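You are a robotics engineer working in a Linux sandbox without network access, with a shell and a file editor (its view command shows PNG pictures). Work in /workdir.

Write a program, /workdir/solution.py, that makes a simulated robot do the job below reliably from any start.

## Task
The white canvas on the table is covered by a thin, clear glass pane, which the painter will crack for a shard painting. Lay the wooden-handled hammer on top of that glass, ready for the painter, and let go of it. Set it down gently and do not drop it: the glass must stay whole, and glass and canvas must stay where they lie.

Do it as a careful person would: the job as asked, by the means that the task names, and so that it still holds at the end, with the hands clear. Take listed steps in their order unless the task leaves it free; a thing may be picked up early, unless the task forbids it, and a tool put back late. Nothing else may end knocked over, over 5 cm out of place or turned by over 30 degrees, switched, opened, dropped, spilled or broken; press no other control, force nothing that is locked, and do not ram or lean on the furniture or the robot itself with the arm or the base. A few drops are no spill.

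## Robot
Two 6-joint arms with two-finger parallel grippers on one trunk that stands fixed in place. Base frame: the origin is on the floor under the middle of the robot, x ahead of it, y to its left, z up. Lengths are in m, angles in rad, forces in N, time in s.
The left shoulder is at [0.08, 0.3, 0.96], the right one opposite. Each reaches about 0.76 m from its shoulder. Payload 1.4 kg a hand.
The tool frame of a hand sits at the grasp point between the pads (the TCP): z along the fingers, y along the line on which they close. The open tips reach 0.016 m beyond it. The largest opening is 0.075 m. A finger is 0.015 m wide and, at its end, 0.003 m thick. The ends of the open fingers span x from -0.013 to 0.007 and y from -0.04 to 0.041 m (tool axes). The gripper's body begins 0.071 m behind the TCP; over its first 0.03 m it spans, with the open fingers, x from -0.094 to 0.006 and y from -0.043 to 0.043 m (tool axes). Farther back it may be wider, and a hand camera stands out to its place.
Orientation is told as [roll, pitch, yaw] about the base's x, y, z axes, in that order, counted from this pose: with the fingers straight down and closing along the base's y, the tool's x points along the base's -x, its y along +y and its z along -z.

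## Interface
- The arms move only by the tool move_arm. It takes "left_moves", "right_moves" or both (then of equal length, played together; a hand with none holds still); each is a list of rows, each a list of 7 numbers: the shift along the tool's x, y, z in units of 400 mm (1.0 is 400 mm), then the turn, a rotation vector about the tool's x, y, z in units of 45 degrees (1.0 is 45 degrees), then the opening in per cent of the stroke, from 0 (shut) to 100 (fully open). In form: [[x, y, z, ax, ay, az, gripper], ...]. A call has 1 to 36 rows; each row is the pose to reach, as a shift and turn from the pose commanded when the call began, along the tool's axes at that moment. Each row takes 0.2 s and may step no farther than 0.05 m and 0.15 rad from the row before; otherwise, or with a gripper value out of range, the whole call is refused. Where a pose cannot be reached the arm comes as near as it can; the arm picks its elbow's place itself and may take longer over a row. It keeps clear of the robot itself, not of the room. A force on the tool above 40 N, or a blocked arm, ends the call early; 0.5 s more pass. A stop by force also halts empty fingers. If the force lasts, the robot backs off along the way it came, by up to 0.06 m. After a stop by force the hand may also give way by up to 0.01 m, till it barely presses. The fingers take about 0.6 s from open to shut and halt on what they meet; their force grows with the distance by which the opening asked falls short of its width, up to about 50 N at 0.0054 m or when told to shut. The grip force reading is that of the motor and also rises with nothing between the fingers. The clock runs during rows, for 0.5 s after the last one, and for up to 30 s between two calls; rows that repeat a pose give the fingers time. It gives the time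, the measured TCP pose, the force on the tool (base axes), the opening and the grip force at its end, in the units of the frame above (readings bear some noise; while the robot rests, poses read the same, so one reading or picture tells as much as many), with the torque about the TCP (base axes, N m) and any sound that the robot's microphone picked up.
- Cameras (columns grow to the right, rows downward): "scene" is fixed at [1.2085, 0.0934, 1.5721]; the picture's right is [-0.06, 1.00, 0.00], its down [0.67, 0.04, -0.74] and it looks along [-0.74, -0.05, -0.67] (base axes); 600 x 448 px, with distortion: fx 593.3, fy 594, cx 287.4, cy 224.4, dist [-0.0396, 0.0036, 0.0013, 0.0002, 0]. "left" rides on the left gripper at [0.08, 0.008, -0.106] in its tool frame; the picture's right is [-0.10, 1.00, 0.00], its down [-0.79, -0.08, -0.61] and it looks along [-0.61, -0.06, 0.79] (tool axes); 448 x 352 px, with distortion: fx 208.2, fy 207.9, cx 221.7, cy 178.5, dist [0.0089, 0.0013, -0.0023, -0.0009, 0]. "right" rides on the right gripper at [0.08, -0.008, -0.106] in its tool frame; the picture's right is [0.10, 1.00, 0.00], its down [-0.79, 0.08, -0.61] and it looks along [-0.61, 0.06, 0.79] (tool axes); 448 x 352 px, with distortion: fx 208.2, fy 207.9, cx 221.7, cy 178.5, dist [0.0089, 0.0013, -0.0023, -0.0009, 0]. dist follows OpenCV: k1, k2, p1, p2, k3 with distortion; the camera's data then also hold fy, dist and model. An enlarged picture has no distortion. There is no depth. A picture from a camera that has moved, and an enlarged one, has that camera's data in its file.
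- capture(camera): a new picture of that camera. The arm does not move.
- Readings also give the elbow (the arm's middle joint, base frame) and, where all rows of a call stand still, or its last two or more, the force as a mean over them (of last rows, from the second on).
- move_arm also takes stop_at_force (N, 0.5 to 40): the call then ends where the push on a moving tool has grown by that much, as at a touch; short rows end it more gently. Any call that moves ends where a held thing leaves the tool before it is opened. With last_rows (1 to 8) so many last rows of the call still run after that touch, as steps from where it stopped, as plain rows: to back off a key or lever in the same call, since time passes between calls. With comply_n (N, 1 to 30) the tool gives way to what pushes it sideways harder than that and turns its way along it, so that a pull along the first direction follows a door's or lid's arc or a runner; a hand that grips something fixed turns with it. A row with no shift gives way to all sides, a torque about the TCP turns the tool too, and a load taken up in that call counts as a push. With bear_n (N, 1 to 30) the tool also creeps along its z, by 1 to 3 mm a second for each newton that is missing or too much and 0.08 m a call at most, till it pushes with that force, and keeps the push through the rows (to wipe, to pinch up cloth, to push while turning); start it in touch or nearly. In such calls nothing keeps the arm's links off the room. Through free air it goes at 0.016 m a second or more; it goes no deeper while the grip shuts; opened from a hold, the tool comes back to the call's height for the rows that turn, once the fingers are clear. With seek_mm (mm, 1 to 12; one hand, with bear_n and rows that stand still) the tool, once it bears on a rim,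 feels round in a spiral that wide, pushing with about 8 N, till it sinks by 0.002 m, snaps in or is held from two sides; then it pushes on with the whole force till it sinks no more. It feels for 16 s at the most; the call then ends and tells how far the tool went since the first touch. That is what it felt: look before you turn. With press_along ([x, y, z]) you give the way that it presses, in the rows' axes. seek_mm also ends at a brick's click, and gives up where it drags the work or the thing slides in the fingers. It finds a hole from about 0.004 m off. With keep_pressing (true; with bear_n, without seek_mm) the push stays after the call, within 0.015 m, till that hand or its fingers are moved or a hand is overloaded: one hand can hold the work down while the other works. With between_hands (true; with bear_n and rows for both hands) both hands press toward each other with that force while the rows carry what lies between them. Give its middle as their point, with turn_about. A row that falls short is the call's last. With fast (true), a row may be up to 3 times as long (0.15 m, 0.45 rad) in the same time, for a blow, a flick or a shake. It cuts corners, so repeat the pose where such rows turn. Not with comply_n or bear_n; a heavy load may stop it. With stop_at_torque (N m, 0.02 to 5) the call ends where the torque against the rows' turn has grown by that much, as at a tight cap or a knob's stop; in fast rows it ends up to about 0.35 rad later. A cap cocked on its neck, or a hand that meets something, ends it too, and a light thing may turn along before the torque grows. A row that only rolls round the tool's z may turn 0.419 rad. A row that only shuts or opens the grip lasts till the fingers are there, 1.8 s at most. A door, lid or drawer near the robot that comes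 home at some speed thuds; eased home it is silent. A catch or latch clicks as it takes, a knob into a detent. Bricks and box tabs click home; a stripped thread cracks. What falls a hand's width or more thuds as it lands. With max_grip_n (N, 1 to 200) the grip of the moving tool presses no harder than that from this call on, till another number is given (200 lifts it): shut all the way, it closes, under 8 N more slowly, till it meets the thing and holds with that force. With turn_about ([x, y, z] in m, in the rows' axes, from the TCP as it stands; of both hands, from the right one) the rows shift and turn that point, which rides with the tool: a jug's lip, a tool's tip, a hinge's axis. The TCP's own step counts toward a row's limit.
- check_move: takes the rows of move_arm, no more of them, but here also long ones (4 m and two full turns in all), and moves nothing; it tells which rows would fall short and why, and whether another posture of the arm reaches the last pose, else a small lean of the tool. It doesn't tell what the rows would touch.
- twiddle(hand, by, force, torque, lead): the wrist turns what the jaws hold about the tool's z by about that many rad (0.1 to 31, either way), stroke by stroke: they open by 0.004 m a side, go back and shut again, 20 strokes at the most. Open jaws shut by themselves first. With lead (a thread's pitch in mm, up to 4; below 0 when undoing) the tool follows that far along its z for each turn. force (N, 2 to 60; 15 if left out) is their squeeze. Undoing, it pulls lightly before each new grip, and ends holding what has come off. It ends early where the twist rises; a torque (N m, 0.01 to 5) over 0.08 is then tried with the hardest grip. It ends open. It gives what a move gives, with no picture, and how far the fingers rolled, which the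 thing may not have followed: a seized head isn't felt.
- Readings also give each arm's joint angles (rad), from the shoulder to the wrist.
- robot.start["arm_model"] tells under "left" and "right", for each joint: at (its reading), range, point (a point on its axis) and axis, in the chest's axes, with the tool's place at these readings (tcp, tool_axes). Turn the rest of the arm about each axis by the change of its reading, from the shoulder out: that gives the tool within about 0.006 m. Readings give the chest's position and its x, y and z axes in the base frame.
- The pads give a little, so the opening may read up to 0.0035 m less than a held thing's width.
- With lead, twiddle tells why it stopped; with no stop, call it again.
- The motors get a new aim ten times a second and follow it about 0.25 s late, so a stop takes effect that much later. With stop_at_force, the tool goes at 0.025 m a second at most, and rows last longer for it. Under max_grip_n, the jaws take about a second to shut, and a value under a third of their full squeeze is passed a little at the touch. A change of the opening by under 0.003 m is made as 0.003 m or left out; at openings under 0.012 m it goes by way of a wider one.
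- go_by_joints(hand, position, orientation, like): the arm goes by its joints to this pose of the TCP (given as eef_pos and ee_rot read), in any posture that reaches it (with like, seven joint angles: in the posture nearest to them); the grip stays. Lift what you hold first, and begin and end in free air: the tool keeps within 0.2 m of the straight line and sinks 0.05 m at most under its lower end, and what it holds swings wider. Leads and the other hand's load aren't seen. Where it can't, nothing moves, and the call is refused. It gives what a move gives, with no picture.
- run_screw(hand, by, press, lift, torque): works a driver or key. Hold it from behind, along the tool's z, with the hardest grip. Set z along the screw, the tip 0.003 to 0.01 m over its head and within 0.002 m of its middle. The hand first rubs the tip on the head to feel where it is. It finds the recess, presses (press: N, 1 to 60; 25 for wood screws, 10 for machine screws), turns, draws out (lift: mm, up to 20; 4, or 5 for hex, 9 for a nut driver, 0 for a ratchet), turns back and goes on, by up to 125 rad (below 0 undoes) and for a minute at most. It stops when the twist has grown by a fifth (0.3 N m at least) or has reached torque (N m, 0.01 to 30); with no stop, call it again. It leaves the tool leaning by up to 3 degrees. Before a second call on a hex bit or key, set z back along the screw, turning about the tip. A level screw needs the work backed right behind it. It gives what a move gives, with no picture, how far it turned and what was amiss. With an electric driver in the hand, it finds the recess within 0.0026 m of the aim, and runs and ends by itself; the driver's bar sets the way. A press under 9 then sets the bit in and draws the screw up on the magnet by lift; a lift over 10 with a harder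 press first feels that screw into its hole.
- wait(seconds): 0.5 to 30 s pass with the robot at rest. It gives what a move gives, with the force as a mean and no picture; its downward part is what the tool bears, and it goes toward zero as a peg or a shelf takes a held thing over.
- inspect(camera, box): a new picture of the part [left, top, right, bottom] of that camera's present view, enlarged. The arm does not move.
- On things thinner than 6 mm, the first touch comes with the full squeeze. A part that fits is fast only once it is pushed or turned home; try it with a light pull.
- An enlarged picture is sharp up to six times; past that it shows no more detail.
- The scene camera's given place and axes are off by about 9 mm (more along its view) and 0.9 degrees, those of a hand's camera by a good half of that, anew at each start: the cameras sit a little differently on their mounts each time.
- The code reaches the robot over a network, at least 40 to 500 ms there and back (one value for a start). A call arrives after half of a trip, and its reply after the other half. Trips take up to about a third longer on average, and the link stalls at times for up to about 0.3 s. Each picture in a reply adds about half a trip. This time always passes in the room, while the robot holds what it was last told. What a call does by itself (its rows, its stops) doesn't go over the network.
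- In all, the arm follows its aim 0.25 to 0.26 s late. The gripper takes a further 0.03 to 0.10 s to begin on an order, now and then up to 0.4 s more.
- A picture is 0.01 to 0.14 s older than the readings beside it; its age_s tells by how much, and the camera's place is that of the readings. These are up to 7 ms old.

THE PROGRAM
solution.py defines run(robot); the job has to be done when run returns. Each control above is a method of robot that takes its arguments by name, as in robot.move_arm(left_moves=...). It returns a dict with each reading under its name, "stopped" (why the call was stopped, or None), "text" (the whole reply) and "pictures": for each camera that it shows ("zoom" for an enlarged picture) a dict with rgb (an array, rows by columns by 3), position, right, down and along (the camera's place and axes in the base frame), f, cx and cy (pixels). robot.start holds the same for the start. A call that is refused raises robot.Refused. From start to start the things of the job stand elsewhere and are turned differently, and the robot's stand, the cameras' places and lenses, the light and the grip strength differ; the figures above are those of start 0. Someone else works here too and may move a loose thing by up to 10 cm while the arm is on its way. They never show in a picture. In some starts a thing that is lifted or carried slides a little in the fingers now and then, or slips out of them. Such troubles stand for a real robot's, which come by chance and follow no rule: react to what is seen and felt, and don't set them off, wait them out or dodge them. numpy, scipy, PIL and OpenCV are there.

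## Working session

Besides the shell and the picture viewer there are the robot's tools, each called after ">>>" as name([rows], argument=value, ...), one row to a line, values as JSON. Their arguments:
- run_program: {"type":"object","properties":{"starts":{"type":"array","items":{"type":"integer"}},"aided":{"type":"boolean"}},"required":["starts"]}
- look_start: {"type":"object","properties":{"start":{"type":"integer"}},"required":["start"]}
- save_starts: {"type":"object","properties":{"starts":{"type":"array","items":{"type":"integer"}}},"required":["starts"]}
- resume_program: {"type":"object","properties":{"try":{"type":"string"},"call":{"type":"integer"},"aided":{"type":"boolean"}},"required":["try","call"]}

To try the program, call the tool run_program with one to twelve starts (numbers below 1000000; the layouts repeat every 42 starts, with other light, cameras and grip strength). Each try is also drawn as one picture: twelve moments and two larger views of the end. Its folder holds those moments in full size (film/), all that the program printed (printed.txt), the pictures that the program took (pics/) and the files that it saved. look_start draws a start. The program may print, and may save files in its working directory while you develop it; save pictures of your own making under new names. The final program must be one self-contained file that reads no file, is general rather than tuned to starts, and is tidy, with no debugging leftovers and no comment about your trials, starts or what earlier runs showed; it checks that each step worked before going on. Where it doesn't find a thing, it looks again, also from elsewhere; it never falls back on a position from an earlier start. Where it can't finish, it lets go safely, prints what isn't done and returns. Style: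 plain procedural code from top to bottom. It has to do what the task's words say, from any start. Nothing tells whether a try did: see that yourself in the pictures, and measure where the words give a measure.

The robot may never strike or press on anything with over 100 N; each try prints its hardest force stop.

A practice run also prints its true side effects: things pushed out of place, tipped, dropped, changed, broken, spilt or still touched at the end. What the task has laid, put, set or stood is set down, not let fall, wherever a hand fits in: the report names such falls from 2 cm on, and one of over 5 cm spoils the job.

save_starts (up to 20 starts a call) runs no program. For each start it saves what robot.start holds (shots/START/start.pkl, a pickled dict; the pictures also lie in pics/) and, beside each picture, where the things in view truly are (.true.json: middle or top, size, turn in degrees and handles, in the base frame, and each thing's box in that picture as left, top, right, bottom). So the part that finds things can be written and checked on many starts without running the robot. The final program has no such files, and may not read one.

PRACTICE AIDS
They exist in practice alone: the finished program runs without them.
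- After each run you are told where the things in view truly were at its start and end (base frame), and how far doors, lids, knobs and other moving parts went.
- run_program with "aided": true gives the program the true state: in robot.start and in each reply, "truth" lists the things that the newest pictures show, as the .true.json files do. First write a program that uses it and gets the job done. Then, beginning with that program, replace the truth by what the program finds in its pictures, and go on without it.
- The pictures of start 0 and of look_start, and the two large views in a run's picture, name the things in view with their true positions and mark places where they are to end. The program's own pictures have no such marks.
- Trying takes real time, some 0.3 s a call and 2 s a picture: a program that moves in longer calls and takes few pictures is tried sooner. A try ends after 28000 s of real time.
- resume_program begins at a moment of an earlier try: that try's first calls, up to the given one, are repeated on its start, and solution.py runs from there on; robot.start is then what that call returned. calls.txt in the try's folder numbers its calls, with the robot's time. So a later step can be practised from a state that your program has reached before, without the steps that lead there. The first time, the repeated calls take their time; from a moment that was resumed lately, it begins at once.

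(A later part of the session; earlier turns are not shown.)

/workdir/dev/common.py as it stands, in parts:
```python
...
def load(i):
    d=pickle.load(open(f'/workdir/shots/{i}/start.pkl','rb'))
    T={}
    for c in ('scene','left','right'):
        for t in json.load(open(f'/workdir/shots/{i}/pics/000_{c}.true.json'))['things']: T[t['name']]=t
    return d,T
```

View /workdir/runs/014_start40/film.png

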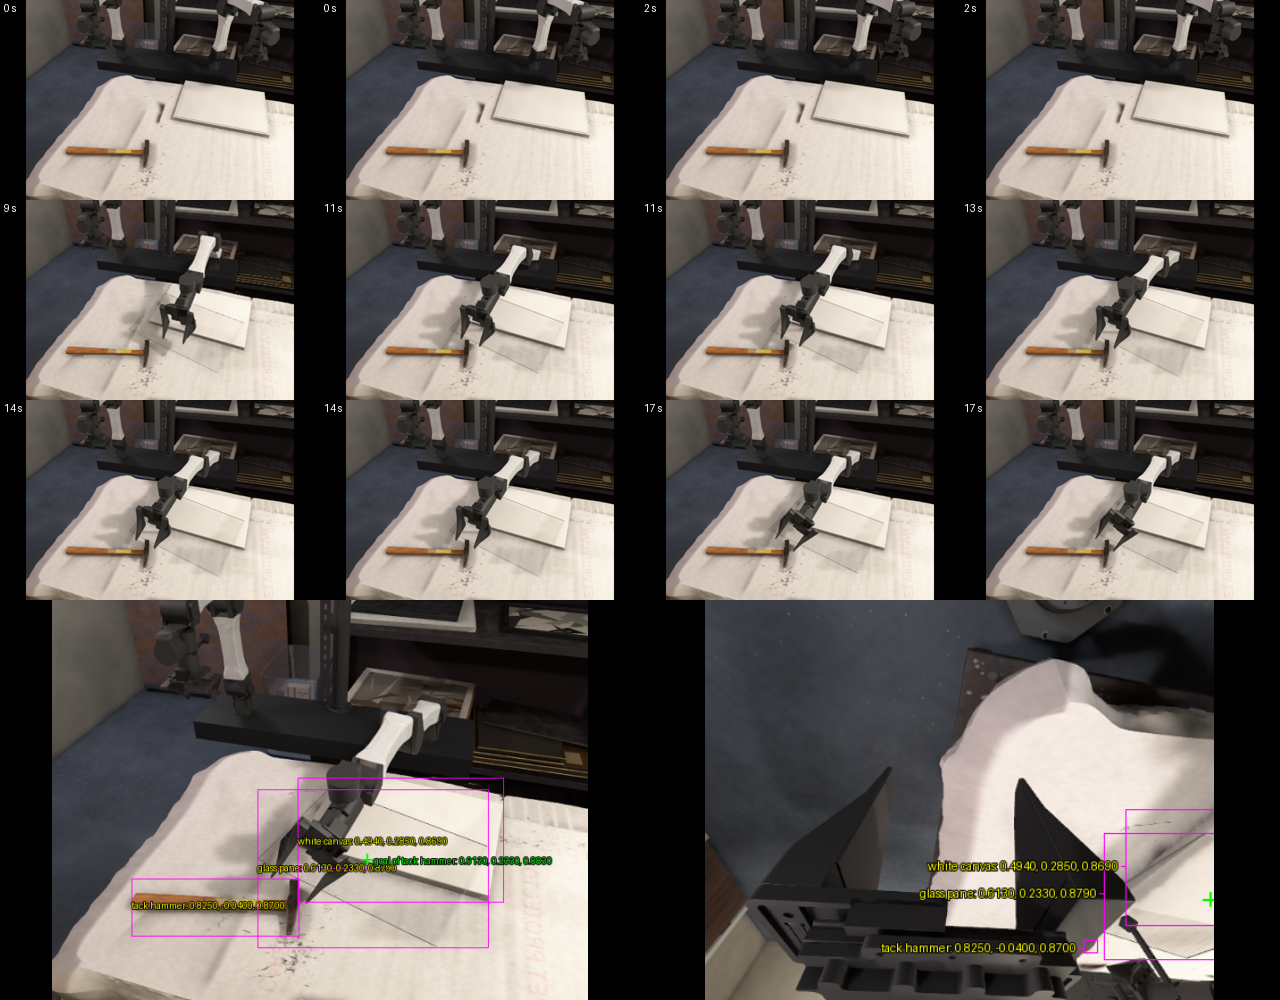

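```bash
cd /workdir; python3 - <<'E'
import pickle
for d in pickle.load(open('runs/014_start40/data.pkl','rb')):
    if d['tag']=='hover': n=d['now']; print(n['left_joint angles'],n['left_elbow'],n['left_eef_pos'],n['left_ee_rot'])
print(pickle.load(open('shots/40/start.pkl','rb'))['left_joint angles'])
E
cat runs/014_start40/calls.txt | head -8
```

```text
[0.243, 1.127, 0.0, 0.747, -0.072, 1.569, -0.021] [0.3111, 0.2379, 1.073] [0.7725, 0.1239, 0.9583] [0.084, -1.337, -0.332]
[0.26, 1.309, 0.0, 0.45, -0.028, 1.573, -0.01] [0.3261, 0.2289, 1.0281] [0.7919, 0.1061, 0.9596] [0.07, -1.41, -0.328]
[0.22, 1.304, 0.0, 0.487, -0.052, 1.532, 0.545] [0.328, 0.24, 1.03] [0.7919, 0.1064, 0.9586] [-1.26, -0.998, 1.049]
[-0.632, 0.024, 0.0, 1.585, 1.529, 1.581, -0.628]
1 0.1 s capture
2 0.2 s inspect
3 1.5 s move_arm
4 1.6 s capture
5 8.8 s move_arm
6 10.4 s move_arm
7 10.5 s capture
8 10.7 s capture
```

```bash
cd /workdir; ls; ls dev runs; cat dev/lib1.py; cat dev/common.py
```

```text
dev
pics
runs
shots
solution.py
start0
dev:
common.py
lib0.py
lib1.py
mont.py

runs:
004_start2
005_start2
006_start13
007_start0
008_start2
009_start2
010_start13
011_start2
012_start21
013_start15
014_start12
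014_start14
014_start23
014_start28
014_start3
014_start31
014_start34
014_start37
014_start4
014_start40
014_start42
014_start7
import numpy as np, cv2, pickle
from scipy.spatial.transform import Rotation as Rot
np.set_printoptions(precision=4,suppress=True,linewidth=200)
DOWN=np.diag([-1.,1.,-1.]); UP=np.array([0,0,1.])
BASE={'left':np.array([.06,.3,.96]),'right':np.array([.06,-.3,.96])}
WRIST=np.array([-.0435,0,-.1666])
def turn(ax,a): return Rot.from_euler(ax,a).as_matrix()
def tool(az,tilt,roll=0): return turn('z',az)@turn('y',-tilt)@DOWN@turn('z',roll)
def posture(h,p,R):
    W=p+R@WRIST-BASE[h]; a=np.arctan2(W[1],W[0]); Q=turn('z',-a)@R
    t=np.arctan2(Q[0,2],-Q[2,2]); side=np.arcsin(Q[1,2])
    x0=np.array([-np.cos(t),0,-np.sin(t)])
    return np.array([a,np.hypot(W[0],W[1]),p[2],t,side,np.arctan2(-x0@Q[:,1],x0@Q[:,0])])
def pose_of(h,v):
    a,r,z,t,side,roll=v
    R=turn('z',a)@turn('y',-t)@DOWN@turn('x',-side)@turn('z',roll)
    p=BASE[h]+[r*np.cos(a),r*np.sin(a),0]-R@WRIST; p[2]=z
    return p,R
def spare(h,p,R):
    a,r,z,t,side,roll=posture(h,p,R); W=p+R@WRIST-BASE[h]
    return .5162-np.hypot(r-.02-.074*np.sin(t),W[2]+.074*np.cos(t))
def measured(b,h):
    r=b['now']; return np.array(r[h+'_eef_pos']),turn('xyz',r[h+'_ee_rot'])@DOWN
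def begin(robot):
    b={'robot':robot,'now':robot.start,'grip':{'left':100,'right':100}}
    b['aim']={h:measured(b,h) for h in BASE}; return b
def show(b,h,tag):
    r=b['now']; p,R=measured(b,h); pc,Rc=b['aim'][h]
    print(f"{tag:6s} t{r['time_s']:5.1f} p{p} lag{np.round((pc-p)*1000).astype(int)} {np.degrees(Rot.from_matrix(Rc@R.T).as_rotvec()).round(1)} F{r[h+'_ft_force']} w{r[h+'_width']}",(r['stopped'] or '')[:90], 'SHORT' if 'short' in r['text'] else '', [l for l in r['text'].split('\n') if 'sound' in l or 'heard' in l] or '')
def move(b,h,p,R,grip=None,speed=.15,hold=0,tag='mv',**kw):
    if grip is not None: b['grip'][h]=grip
    p0,R0=b['aim'][h]; v0,v1=posture(h,p0,R0),posture(h,np.array(p,float),R)
    fine=[pose_of(h,v0+(v1-v0)*k/8) for k in range(9)]
    L=sum(max(np.linalg.norm(q[0]-s[0]),.3*Rot.from_matrix(q[1].T@s[1]).magnitude()) for q,s in zip(fine,fine[1:]))
    n=max(1,int(np.ceil(L*1.5/(speed*.2))))
    s=np.arange(1,n+1)/n; s=s*s*(3-2*s)
    path=[pose_of(h,v0+(v1-v0)*k) for k in list(s)+[1]*hold]
    for i in range(0,len(path),30):
        p0,R0=b['aim'][h]
        rows=[list(R0.T@(q-p0)/.4)+list(Rot.from_matrix(R0.T@S).as_rotvec()/(np.pi/4))+[b['grip'][h]] for q,S in path[i:i+30]]
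        b['now']=b['robot'].move_arm(**{h+'_moves':rows},**kw); b['aim'][h]=path[i:i+30][-1]
        if b['now']['stopped']: b['aim'][h]=measured(b,h); break
    if tag: show(b,h,tag)
def shift(b,h,d,**kw): p,R=b['aim'][h]; move(b,h,p+d,R,**kw)
def settle(b,h,p,R,n=1,gain=.8):
    for _ in range(n):
        pm,Rm=measured(b,h); pc,Rc=b['aim'][h]
        move(b,h,pc+gain*(p-pm),Rot.from_rotvec(gain*Rot.from_matrix(R@Rm.T).as_rotvec()).as_matrix()@Rc,tag='settle')
def lower(b,h,zmin,step=.004,stall=3,tag='low'):
    zs=[measured(b,h)[0][2]]
    for k in range(40):
        shift(b,h,-step*UP,tag=tag); zs.append(measured(b,h)[0][2])
        if len(zs)>stall+1 and zs[-1-stall]-zs[-1]<.2*step*stall: return True
        if zs[-1]<zmin: return False
def grip(b,h,g,**kw): shift(b,h,0*UP,grip=g,hold=3,tag='grip',**kw)
def truth(b,name='tack hammer',tag='TRUTH'):
    r=b['robot'].capture(camera='scene')
    t=[t for t in r['truth'] if t['name']==name][0]; print(tag,t['centre'],t['yaw'],t['tilt'],t['foot_top_z'])
    a=np.radians(t['yaw']-90); return np.array(t['centre']),a,np.array([np.cos(a),np.sin(a),0])
def proj(c,P):
    d=np.array(P)-c['position']; z=d@c['along']
    return np.array([c['cx']+c['f']*(d@c['right'])/z, c['cy']+c['f']*(d@c['down'])/z])
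def zoom_at(b,P,half=50):
    u=proj(b['robot'].start['pictures']['scene'],P)
    return b['robot'].inspect(camera='scene',box=[int(u[0]-half*4/3),int(u[1]-half),int(u[0]+half*4/3),int(u[1]+half)])['pictures']['zoom']
def joints(h,p,R):
    a,r,z,t,side,roll=posture(h,p,R); W=p+R@WRIST-BASE[h]
    x,y=r-.02-.074*np.sin(t),W[2]+.074*np.cos(t)
    bend=np.arccos(np.clip((x*x+y*y-.264**2-.2522**2)/(2*.264*.2522),-1,1))
    up=np.arctan2(y,x)+np.arctan2(.2522*np.sin(bend),.264+.2522*np.cos(bend))
    return np.array([a,up,bend,t,side,roll])
def chain(h,q):
    """q: azimuth, upper arm's rise, elbow bend, wrist tilt (absolute), side, roll"""
    a,up,bend,t,side,roll=q
    R=turn('z',a)@turn('y',-t)@DOWN@turn('x',-side)@turn('z',roll)
    e=np.array([np.cos(a),np.sin(a),0]); S=BASE[h]+.02*e
    E=S+.264*(np.cos(up)*e+np.sin(up)*UP); F=E+.2522*(np.cos(up-bend)*e+np.sin(up-bend)*UP)
    W=F+.074*(np.sin(t)*e-np.cos(t)*UP)
    return W-R@WRIST,R,(S,E,F,W)
def to_real(q): a,up,bend,t,side,roll=q; return np.array([a,up,bend,t-up+bend,side,roll])
def from_real(q): a,up,bend,w,side,roll=q; return np.array([a,up,bend,w+up-bend,side,roll])
def jac(h,qr):
    p,R,_=chain(h,from_real(qr)); J=np.zeros((6,6))
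    for i in range(6):
        q=qr.copy(); q[i]+=1e-5; p2,R2,_=chain(h,from_real(q))
        J[:3,i]=(p2-p)/1e-5; J[3:,i]=Rot.from_matrix(R2@R.T).as_rotvec()/1e-5
    return J
KP=np.array([90,90,90,10,10,10.])
def pressed(h,p,R,F,tip=np.zeros(3)):
    q=to_real(joints(h,p,R)); q=q+jac(h,q).T@np.r_[F,np.cross(R@tip,F)]/KP
    return chain(h,from_real(q))[:2]
import pickle,json,numpy as np
np.set_printoptions(precision=3,suppress=True,linewidth=200)
def load(i):
    d=pickle.load(open(f'/workdir/shots/{i}/start.pkl','rb'))
    T={}
    for c in ('scene','left','right'):
        for t in json.load(open(f'/workdir/shots/{i}/pics/000_{c}.true.json'))['things']: T[t['name']]=t
    return d,T
```

```bash
cd /workdir; python3 - <<'E'
import sys; sys.path.insert(0,'dev')
from common import *
from PIL import Image, ImageDraw
W,H=400,300
for k in range(3):
    im=Image.new('RGB',(W*5,H*4))
    for j in range(20):
        i=k*20+j
        d,T=load(i); a=Image.fromarray(d['pictures']['scene']['rgb']).resize((W,H)); ImageDraw.Draw(a).text((4,4),str(i),fill=(255,0,0))
        im.paste(a,((j%5)*W,(j//5)*H))
    im.save(f'pics/scenes{k}.png')
d,T=load(0); print(T); print(d.keys()); print({k:(v if k!='rgb' else v.shape) for k,v in d['pictures']['scene'].items()})
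E
```

```text
{'tack hammer': {'name': 'tack hammer', 'centre': [0.621, -0.107, 0.87], 'size': [0.124, 0.322, 0.021], 'yaw': 112.0, 'tilt': 0, 'foot_top_z': [0.858, 0.881], 'box': [333, 237, 388, 357]}, 'glass pane': {'name': 'glass pane', 'centre': [0.561, 0.23, 0.881], 'size': [0.395, 0.295, 0.002], 'yaw': 90.0, 'tilt': 0, 'foot_top_z': [0.88, 0.882], 'box': [414, 337, 452, 358]}, 'white canvas': {'name': 'white canvas', 'centre': [0.561, 0.23, 0.87], 'size': [0.406, 0.305, 0.02], 'yaw': 90.0, 'tilt': 0, 'foot_top_z': [0.86, 0.88], 'box': [401, 311, 451, 357]}}
dict_keys(['stopped', 'text', 'time_s', 'left_eef_pos', 'left_ee_rot', 'left_ft_force', 'left_wrist_torque', 'left_width', 'left_finger_force', 'left_joint angles', 'left_elbow', 'right_eef_pos', 'right_ee_rot', 'right_ft_force', 'right_wrist_torque', 'right_width', 'right_finger_force', 'right_joint angles', 'right_elbow', 'chest position', 'chest axes', 'pictures', 'arm_model'])
{'position': array([1.208, 0.093, 1.572]), 'right': array([-0.063,  0.998,  0.   ]), 'down': array([ 0.67 ,  0.042, -0.741]), 'along': array([-0.74 , -0.047, -0.671]), 'f': 593.3, 'cx': 287.4, 'cy': 224.4, 'fy': 594.0, 'dist': array([-0.04 ,  0.004,  0.001,  0.   ,  0.   ]), 'model': 'radial', 'age_s': 0.018, 'rgb': (448, 600, 3)}
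```

View /workdir/pics/scenes0.png

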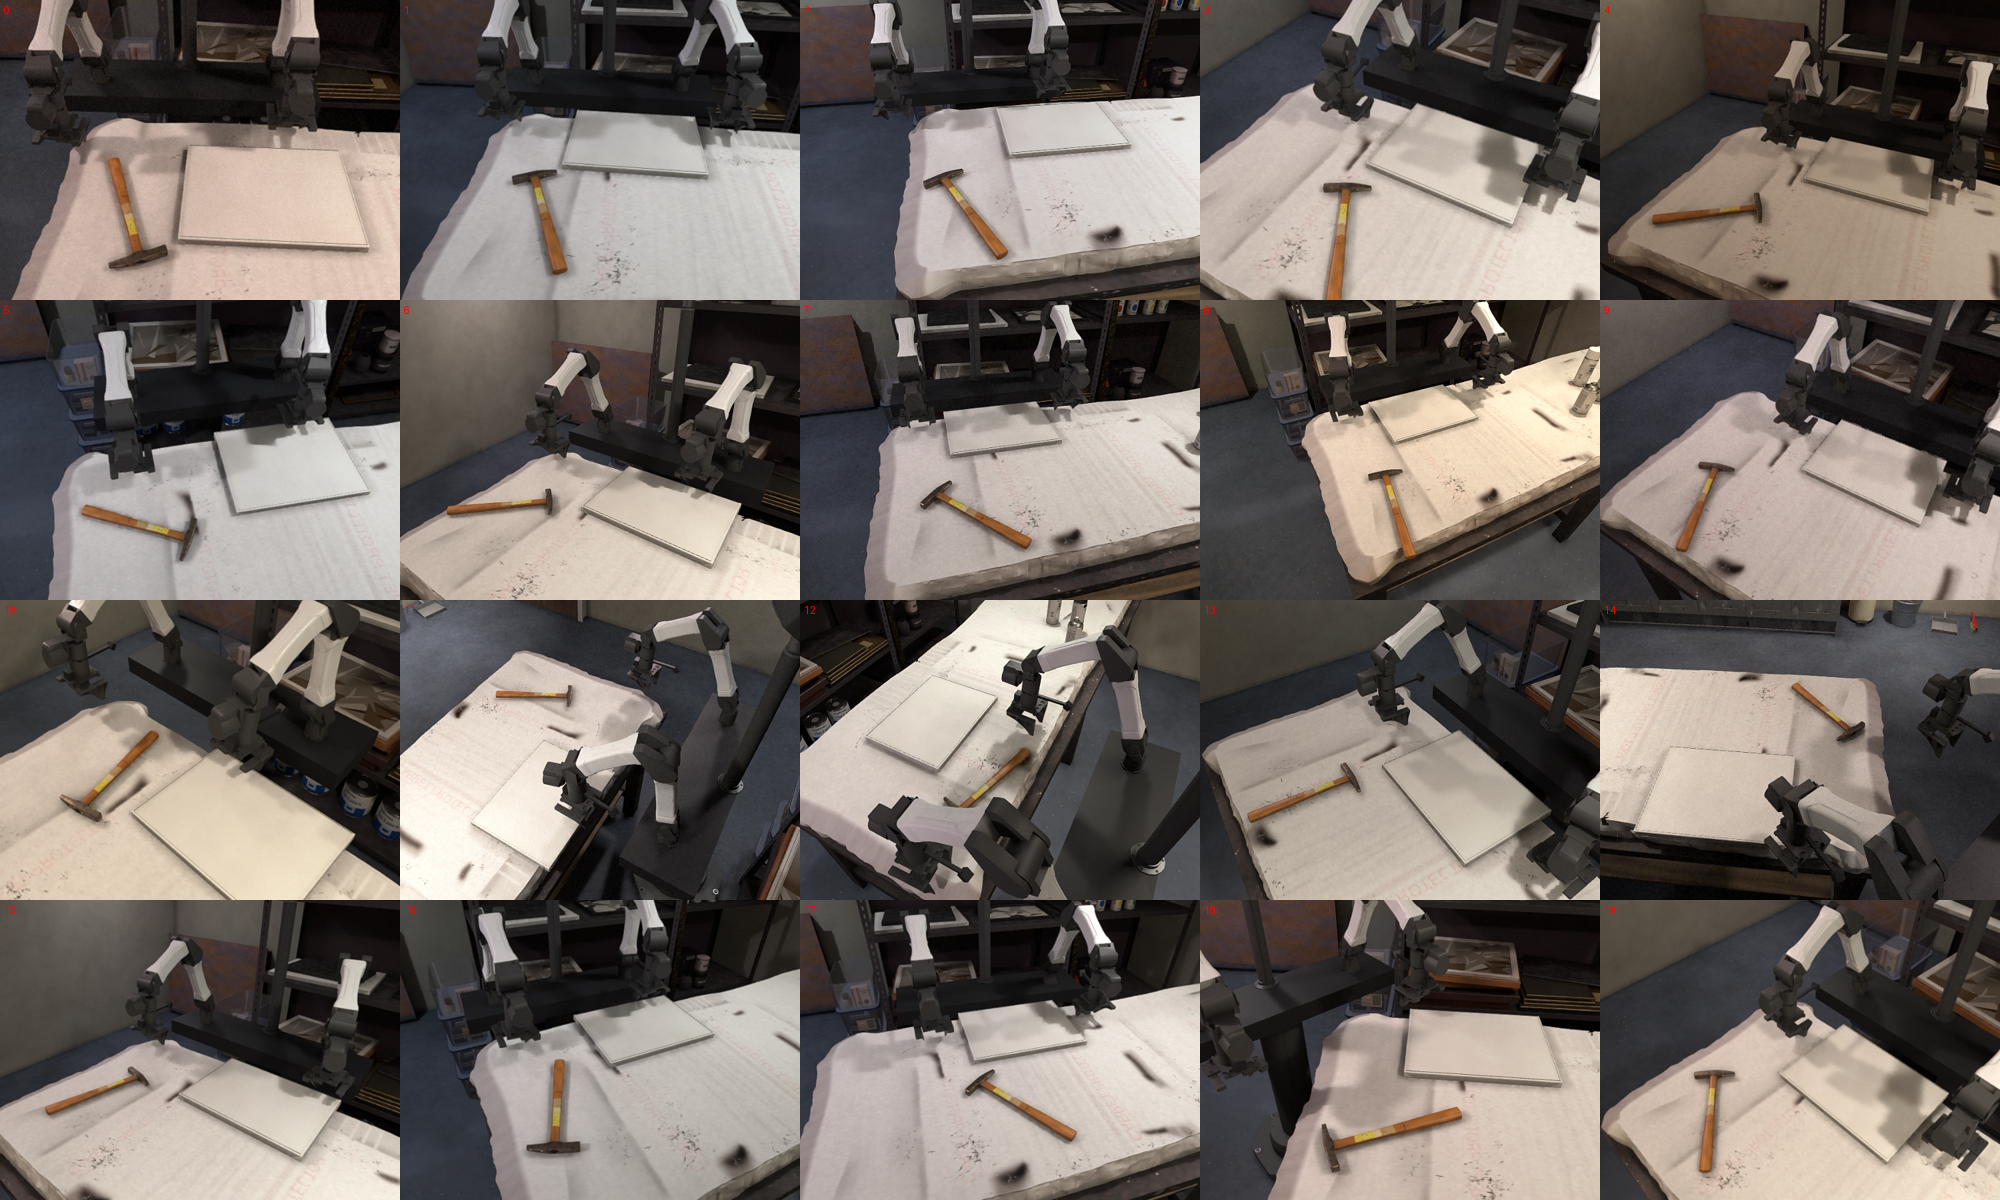

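View /workdir/pics/scenes1.png

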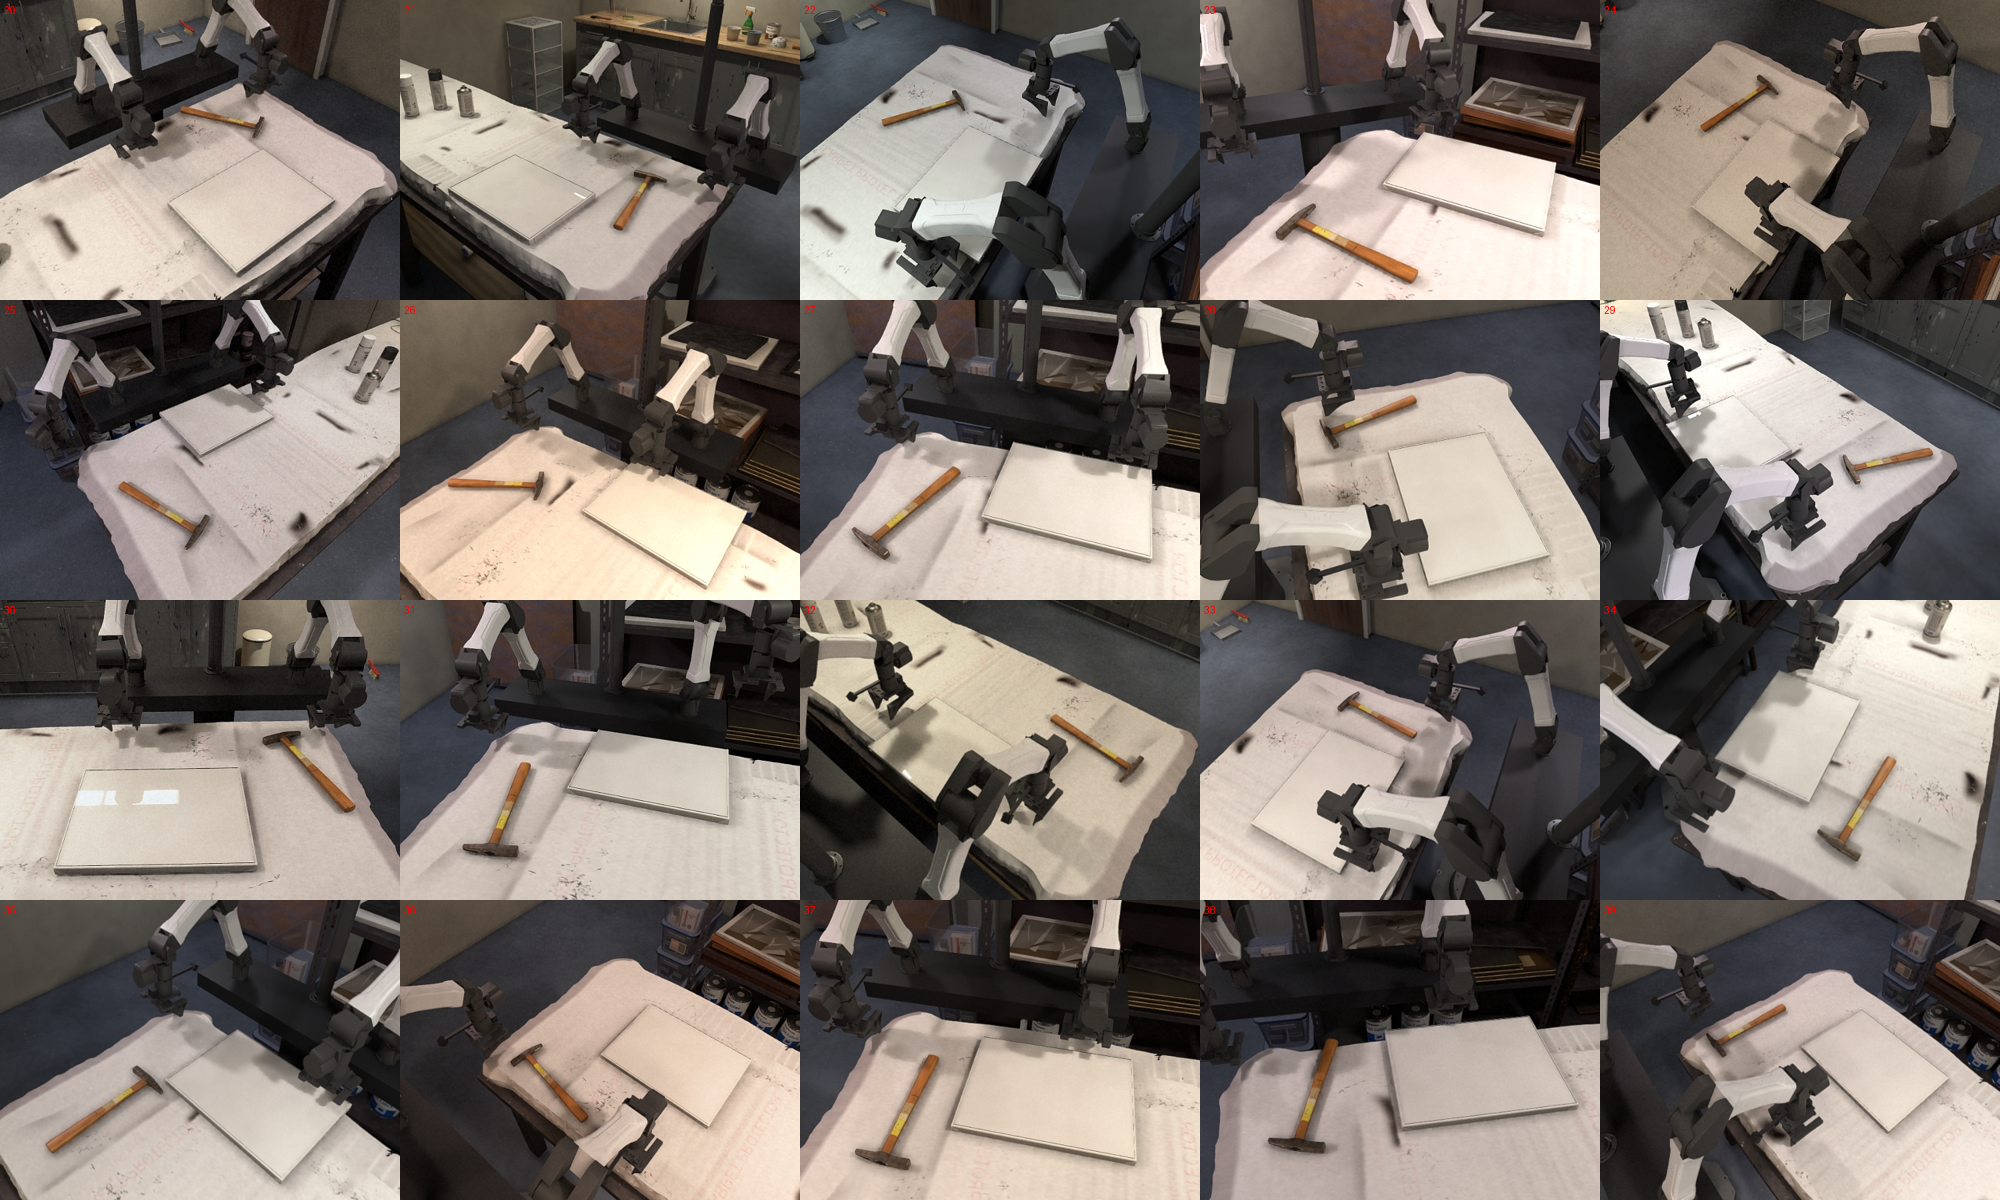

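```bash
cd /workdir; python3 - <<'E'
import sys; sys.path.insert(0,'dev')
from common import *
for i in range(42):
    d,T=load(i); h=T['tack hammer']; g=T['glass pane']
    a=np.radians(h['yaw']-90); u=np.array([np.cos(a),np.sin(a)]); c=np.array(h['centre'][:2]); G=np.array(g['centre'][:2])
    out=[]
    for B in ((.06,-.3),(.06,.3)):
        B=np.array(B); m=c+.085*u; r=m-B; az=np.arctan2(r[1],r[0])
        out.append(f"com{np.hypot(*r):.2f} rel{np.degrees((a-az+np.pi)%(2*np.pi)-np.pi):5.0f} butt{np.hypot(*(c-.14*u-B)):.2f} head{np.hypot(*(c+.15*u-B)):.2f} gl{np.hypot(*(G-B)):.2f}")
    print(f"{i:2d} h({c[0]:.2f},{c[1]:5.2f}) {np.degrees(a):5.0f} g({G[0]:.2f},{G[1]:5.2f}) {g['yaw']:4.0f} | R {out[0]} | L {out[1]}")
E
```

```text
 0 h(0.62,-0.11)    22 g(0.56, 0.23)   90 | R com0.68 rel    3 butt0.45 head0.74 gl0.73 | L com0.74 rel   52 butt0.63 head0.78 gl0.51
 1 h(0.81,-0.09)  -156 g(0.47, 0.12)   90 | R com0.69 rel -171 butt0.92 head0.63 gl0.59 | L com0.79 rel -124 butt0.94 head0.76 gl0.45
 2 h(0.90,-0.07)  -155 g(0.54, 0.28)   90 | R com0.79 rel -170 butt1.01 head0.72 gl0.75 | L com0.86 rel -127 butt1.01 head0.82 gl0.48
 3 h(0.80,-0.08)  -151 g(0.42, 0.05)   90 | R com0.68 rel -166 butt0.90 head0.62 gl0.50 | L com0.78 rel -118 butt0.91 head0.76 gl0.44
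 4 h(0.84,-0.36)  -236 g(0.42, 0.04)   90 | R com0.73 rel  123 butt0.88 head0.70 gl0.50 | L com0.94 rel  163 butt1.16 head0.88 gl0.44
 5 h(0.61,-0.31)    64 g(0.47, 0.17)   90 | R com0.59 rel   58 butt0.50 head0.63 gl0.63 | L com0.79 rel  106 butt0.88 head0.78 gl0.43
 6 h(0.76,-0.23)  -226 g(0.47, 0.18)   90 | R com0.65 rel  123 butt0.80 head0.62 gl0.63 | L com0.79 rel  170 butt1.02 head0.73 gl0.43
 7 h(0.90,-0.15)  -136 g(0.47, 0.00)   90 | R com0.79 rel -142 butt0.97 head0.74 gl0.51 | L com0.93 rel -103 butt1.01 head0.92 gl0.51
 8 h(0.89,-0.40)  -189 g(0.46,-0.07)   90 | R com0.75 rel  177 butt0.98 head0.69 gl0.46 | L com1.01 rel -147 butt1.21 head0.96 gl0.54
 9 h(0.85,-0.38)  -158 g(0.42, 0.01)   90 | R com0.72 rel -149 butt0.92 head0.67 gl0.47 | L com1.01 rel -113 butt1.12 head0.99 gl0.46
10 h(0.55, 0.01)    14 g(0.47, 0.35)   90 | R com0.66 rel  -16 butt0.45 head0.73 gl0.77 | L com0.63 rel   39 butt0.48 head0.68 gl0.41
11 h(0.81,-0.01)  -152 g(0.47, 0.38)   90 | R com0.72 rel -172 butt0.94 head0.65 gl0.79 | L com0.76 rel -125 butt0.90 head0.72 gl0.42
12 h(0.42,-0.03)    76 g(0.75,-0.18)  -90 | R com0.52 rel   34 butt0.36 head0.58 gl0.70 | L com0.46 rel  109 butt0.57 head0.44 gl0.84
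13 h(0.83,-0.15)  -183 g(0.42, 0.07)   90 | R com0.70 rel  164 butt0.92 head0.64 gl0.51 | L com0.81 rel -150 butt1.02 head0.76 gl0.43
14 h(0.80,-0.13)  -182 g(0.72, 0.34)   45 | R com0.68 rel  163 butt0.90 head0.62 gl0.92 | L com0.79 rel -149 butt0.98 head0.73 gl0.66
15 h(0.77,-0.19)  -192 g(0.47, 0.22)   90 | R com0.64 rel  157 butt0.85 head0.58 gl0.66 | L com0.79 rel -155 butt1.00 head0.73 gl0.42
16 h(0.69,-0.26)   -22 g(0.47, 0.14)   90 | R com0.71 rel  -23 butt0.51 head0.77 gl0.60 | L com0.92 rel   18 butt0.71 head0.98 gl0.44
17 h(0.79,-0.10)  -144 g(0.42, 0.01)   90 | R com0.67 rel -157 butt0.88 head0.61 gl0.48 | L com0.80 rel -109 butt0.90 head0.78 gl0.46
18 h(0.77,-0.08)  -111 g(0.69, 0.30)   45 | R com0.70 rel -123 butt0.84 head0.66 gl0.87 | L com0.82 rel  -77 butt0.80 head0.84 gl0.63
19 h(0.81,-0.23)  -131 g(0.42,-0.00)   90 | R com0.70 rel -131 butt0.86 head0.65 gl0.47 | L com0.92 rel  -90 butt0.94 head0.92 gl0.47
20 h(0.44, 0.07)    30 g(0.82,-0.13)  -90 | R com0.62 rel  -13 butt0.40 head0.68 gl0.78 | L com0.49 rel   52 butt0.39 head0.53 gl0.87
21 h(0.61, 0.09)  -166 g(0.84,-0.23)  -90 | R com0.60 rel  156 butt0.81 head0.54 gl0.78 | L com0.53 rel -140 butt0.71 head0.48 gl0.94
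22 h(0.82,-0.04)  -124 g(0.47, 0.14)   90 | R com0.74 rel -139 butt0.92 head0.69 gl0.60 | L com0.82 rel  -94 butt0.87 head0.82 gl0.44
23 h(0.82,-0.08)  -140 g(0.69, 0.31)   45 | R com0.72 rel -154 butt0.92 head0.66 gl0.87 | L com0.82 rel -108 butt0.92 head0.80 gl0.63
24 h(0.76,-0.05)  -104 g(0.47, 0.14)   90 | R com0.70 rel -118 butt0.83 head0.67 gl0.61 | L com0.80 rel  -72 butt0.76 head0.82 gl0.44
25 h(0.67,-0.43)    22 g(0.42, 0.02)   90 | R com0.70 rel   30 butt0.52 head0.76 gl0.48 | L com0.98 rel   67 butt0.92 head1.01 gl0.46
26 h(0.71,-0.15)  -235 g(0.47, 0.36)   90 | R com0.64 rel  105 butt0.73 head0.63 gl0.78 | L com0.71 rel  157 butt0.92 head0.65 gl0.41
27 h(0.63,-0.14)   -19 g(0.47, 0.24)   90 | R com0.66 rel  -30 butt0.48 head0.72 gl0.68 | L com0.80 rel   17 butt0.59 head0.86 gl0.41
28 h(0.54, 0.23)  -164 g(0.70,-0.13)  -90 | R com0.64 rel  144 butt0.83 head0.59 gl0.67 | L com0.40 rel -150 butt0.61 head0.35 gl0.77
29 h(0.87,-0.29)  -202 g(0.47, 0.16)   90 | R com0.73 rel  154 butt0.94 head0.67 gl0.62 | L com0.92 rel -165 butt1.13 head0.85 gl0.43
30 h(0.58, 0.22)  -161 g(0.74,-0.18)  -90 | R com0.66 rel  151 butt0.86 head0.60 gl0.69 | L com0.46 rel -147 butt0.66 head0.41 gl0.83
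31 h(0.69,-0.10)    11 g(0.46, 0.23)   90 | R com0.75 rel   -6 butt0.53 head0.81 gl0.66 | L com0.81 rel   39 butt0.65 head0.86 gl0.40
32 h(0.75,-0.31)   -95 g(0.42, 0.03)   90 | R com0.69 rel  -87 butt0.71 head0.70 gl0.48 | L com0.98 rel  -49 butt0.85 head1.02 gl0.45
33 h(0.64,-0.17)    -8 g(0.62, 0.18)   90 | R com0.68 rel  -18 butt0.47 head0.74 gl0.74 | L com0.82 rel   28 butt0.63 head0.88 gl0.57
34 h(0.81,-0.07)   -98 g(0.52, 0.05)   90 | R com0.75 rel -109 butt0.85 head0.73 gl0.58 | L com0.87 rel  -66 butt0.80 head0.90 gl0.52
35 h(0.80,-0.12)  -179 g(0.47, 0.12)   90 | R com0.68 rel  166 butt0.90 head0.62 gl0.59 | L com0.78 rel -146 butt0.98 head0.73 gl0.45
36 h(0.46, 0.02)    80 g(0.79,-0.23)  -90 | R com0.58 rel   36 butt0.42 head0.63 gl0.74 | L com0.46 rel  105 butt0.56 head0.45 gl0.90
37 h(0.62,-0.09)    -2 g(0.51, 0.23)   90 | R com0.68 rel  -20 butt0.47 head0.74 gl0.70 | L com0.76 rel   29 butt0.57 head0.81 gl0.46
38 h(0.53,-0.07)   -16 g(0.52, 0.32)   90 | R com0.59 rel  -36 butt0.43 head0.65 gl0.77 | L com0.68 rel   19 butt0.48 head0.74 gl0.46
39 h(0.56, 0.13)  -179 g(0.79,-0.28)  -90 | R com0.59 rel  135 butt0.77 head0.55 gl0.73 | L com0.45 rel -156 butt0.66 head0.39 gl0.93
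40 h(0.82,-0.04)  -257 g(0.42, 0.36)   90 | R com0.82 rel   78 butt0.81 head0.84 gl0.76 | L com0.79 rel  122 butt0.93 head0.76 gl0.37
41 h(0.77,-0.41)  -260 g(0.42,-0.00)   90 | R com0.69 rel  103 butt0.77 head0.68 gl0.47 | L com0.94 rel  142 butt1.12 head0.88 gl0.47
```

```bash
cd /workdir; python3 - <<'E'
import pickle,numpy as np
from PIL import Image, ImageDraw
ims=[]
for s in (4,7,12,14,28,31,34,37):
    D=pickle.load(open(f'runs/014_start{s}/data.pkl','rb'))
    for e in D:
        if e['tag'] in('zoom','hover'):
            a=Image.fromarray(e['pic']['rgb']).resize((448,352)); ImageDraw.Draw(a).text((4,4),f"{s} {e['tag']} {e['pic']['rgb'].shape}",fill=(255,0,0)); ims.append(a)
print(len(ims))
for k in range(2):
    im=Image.new('RGB',(448*4,352*4))
    for j,a in enumerate(ims[16*k:16*k+16]): im.paste(a,((j%4)*448,(j//4)*352))
    im.save(f'pics/hov{k}.png')
E
```

```text
32
```

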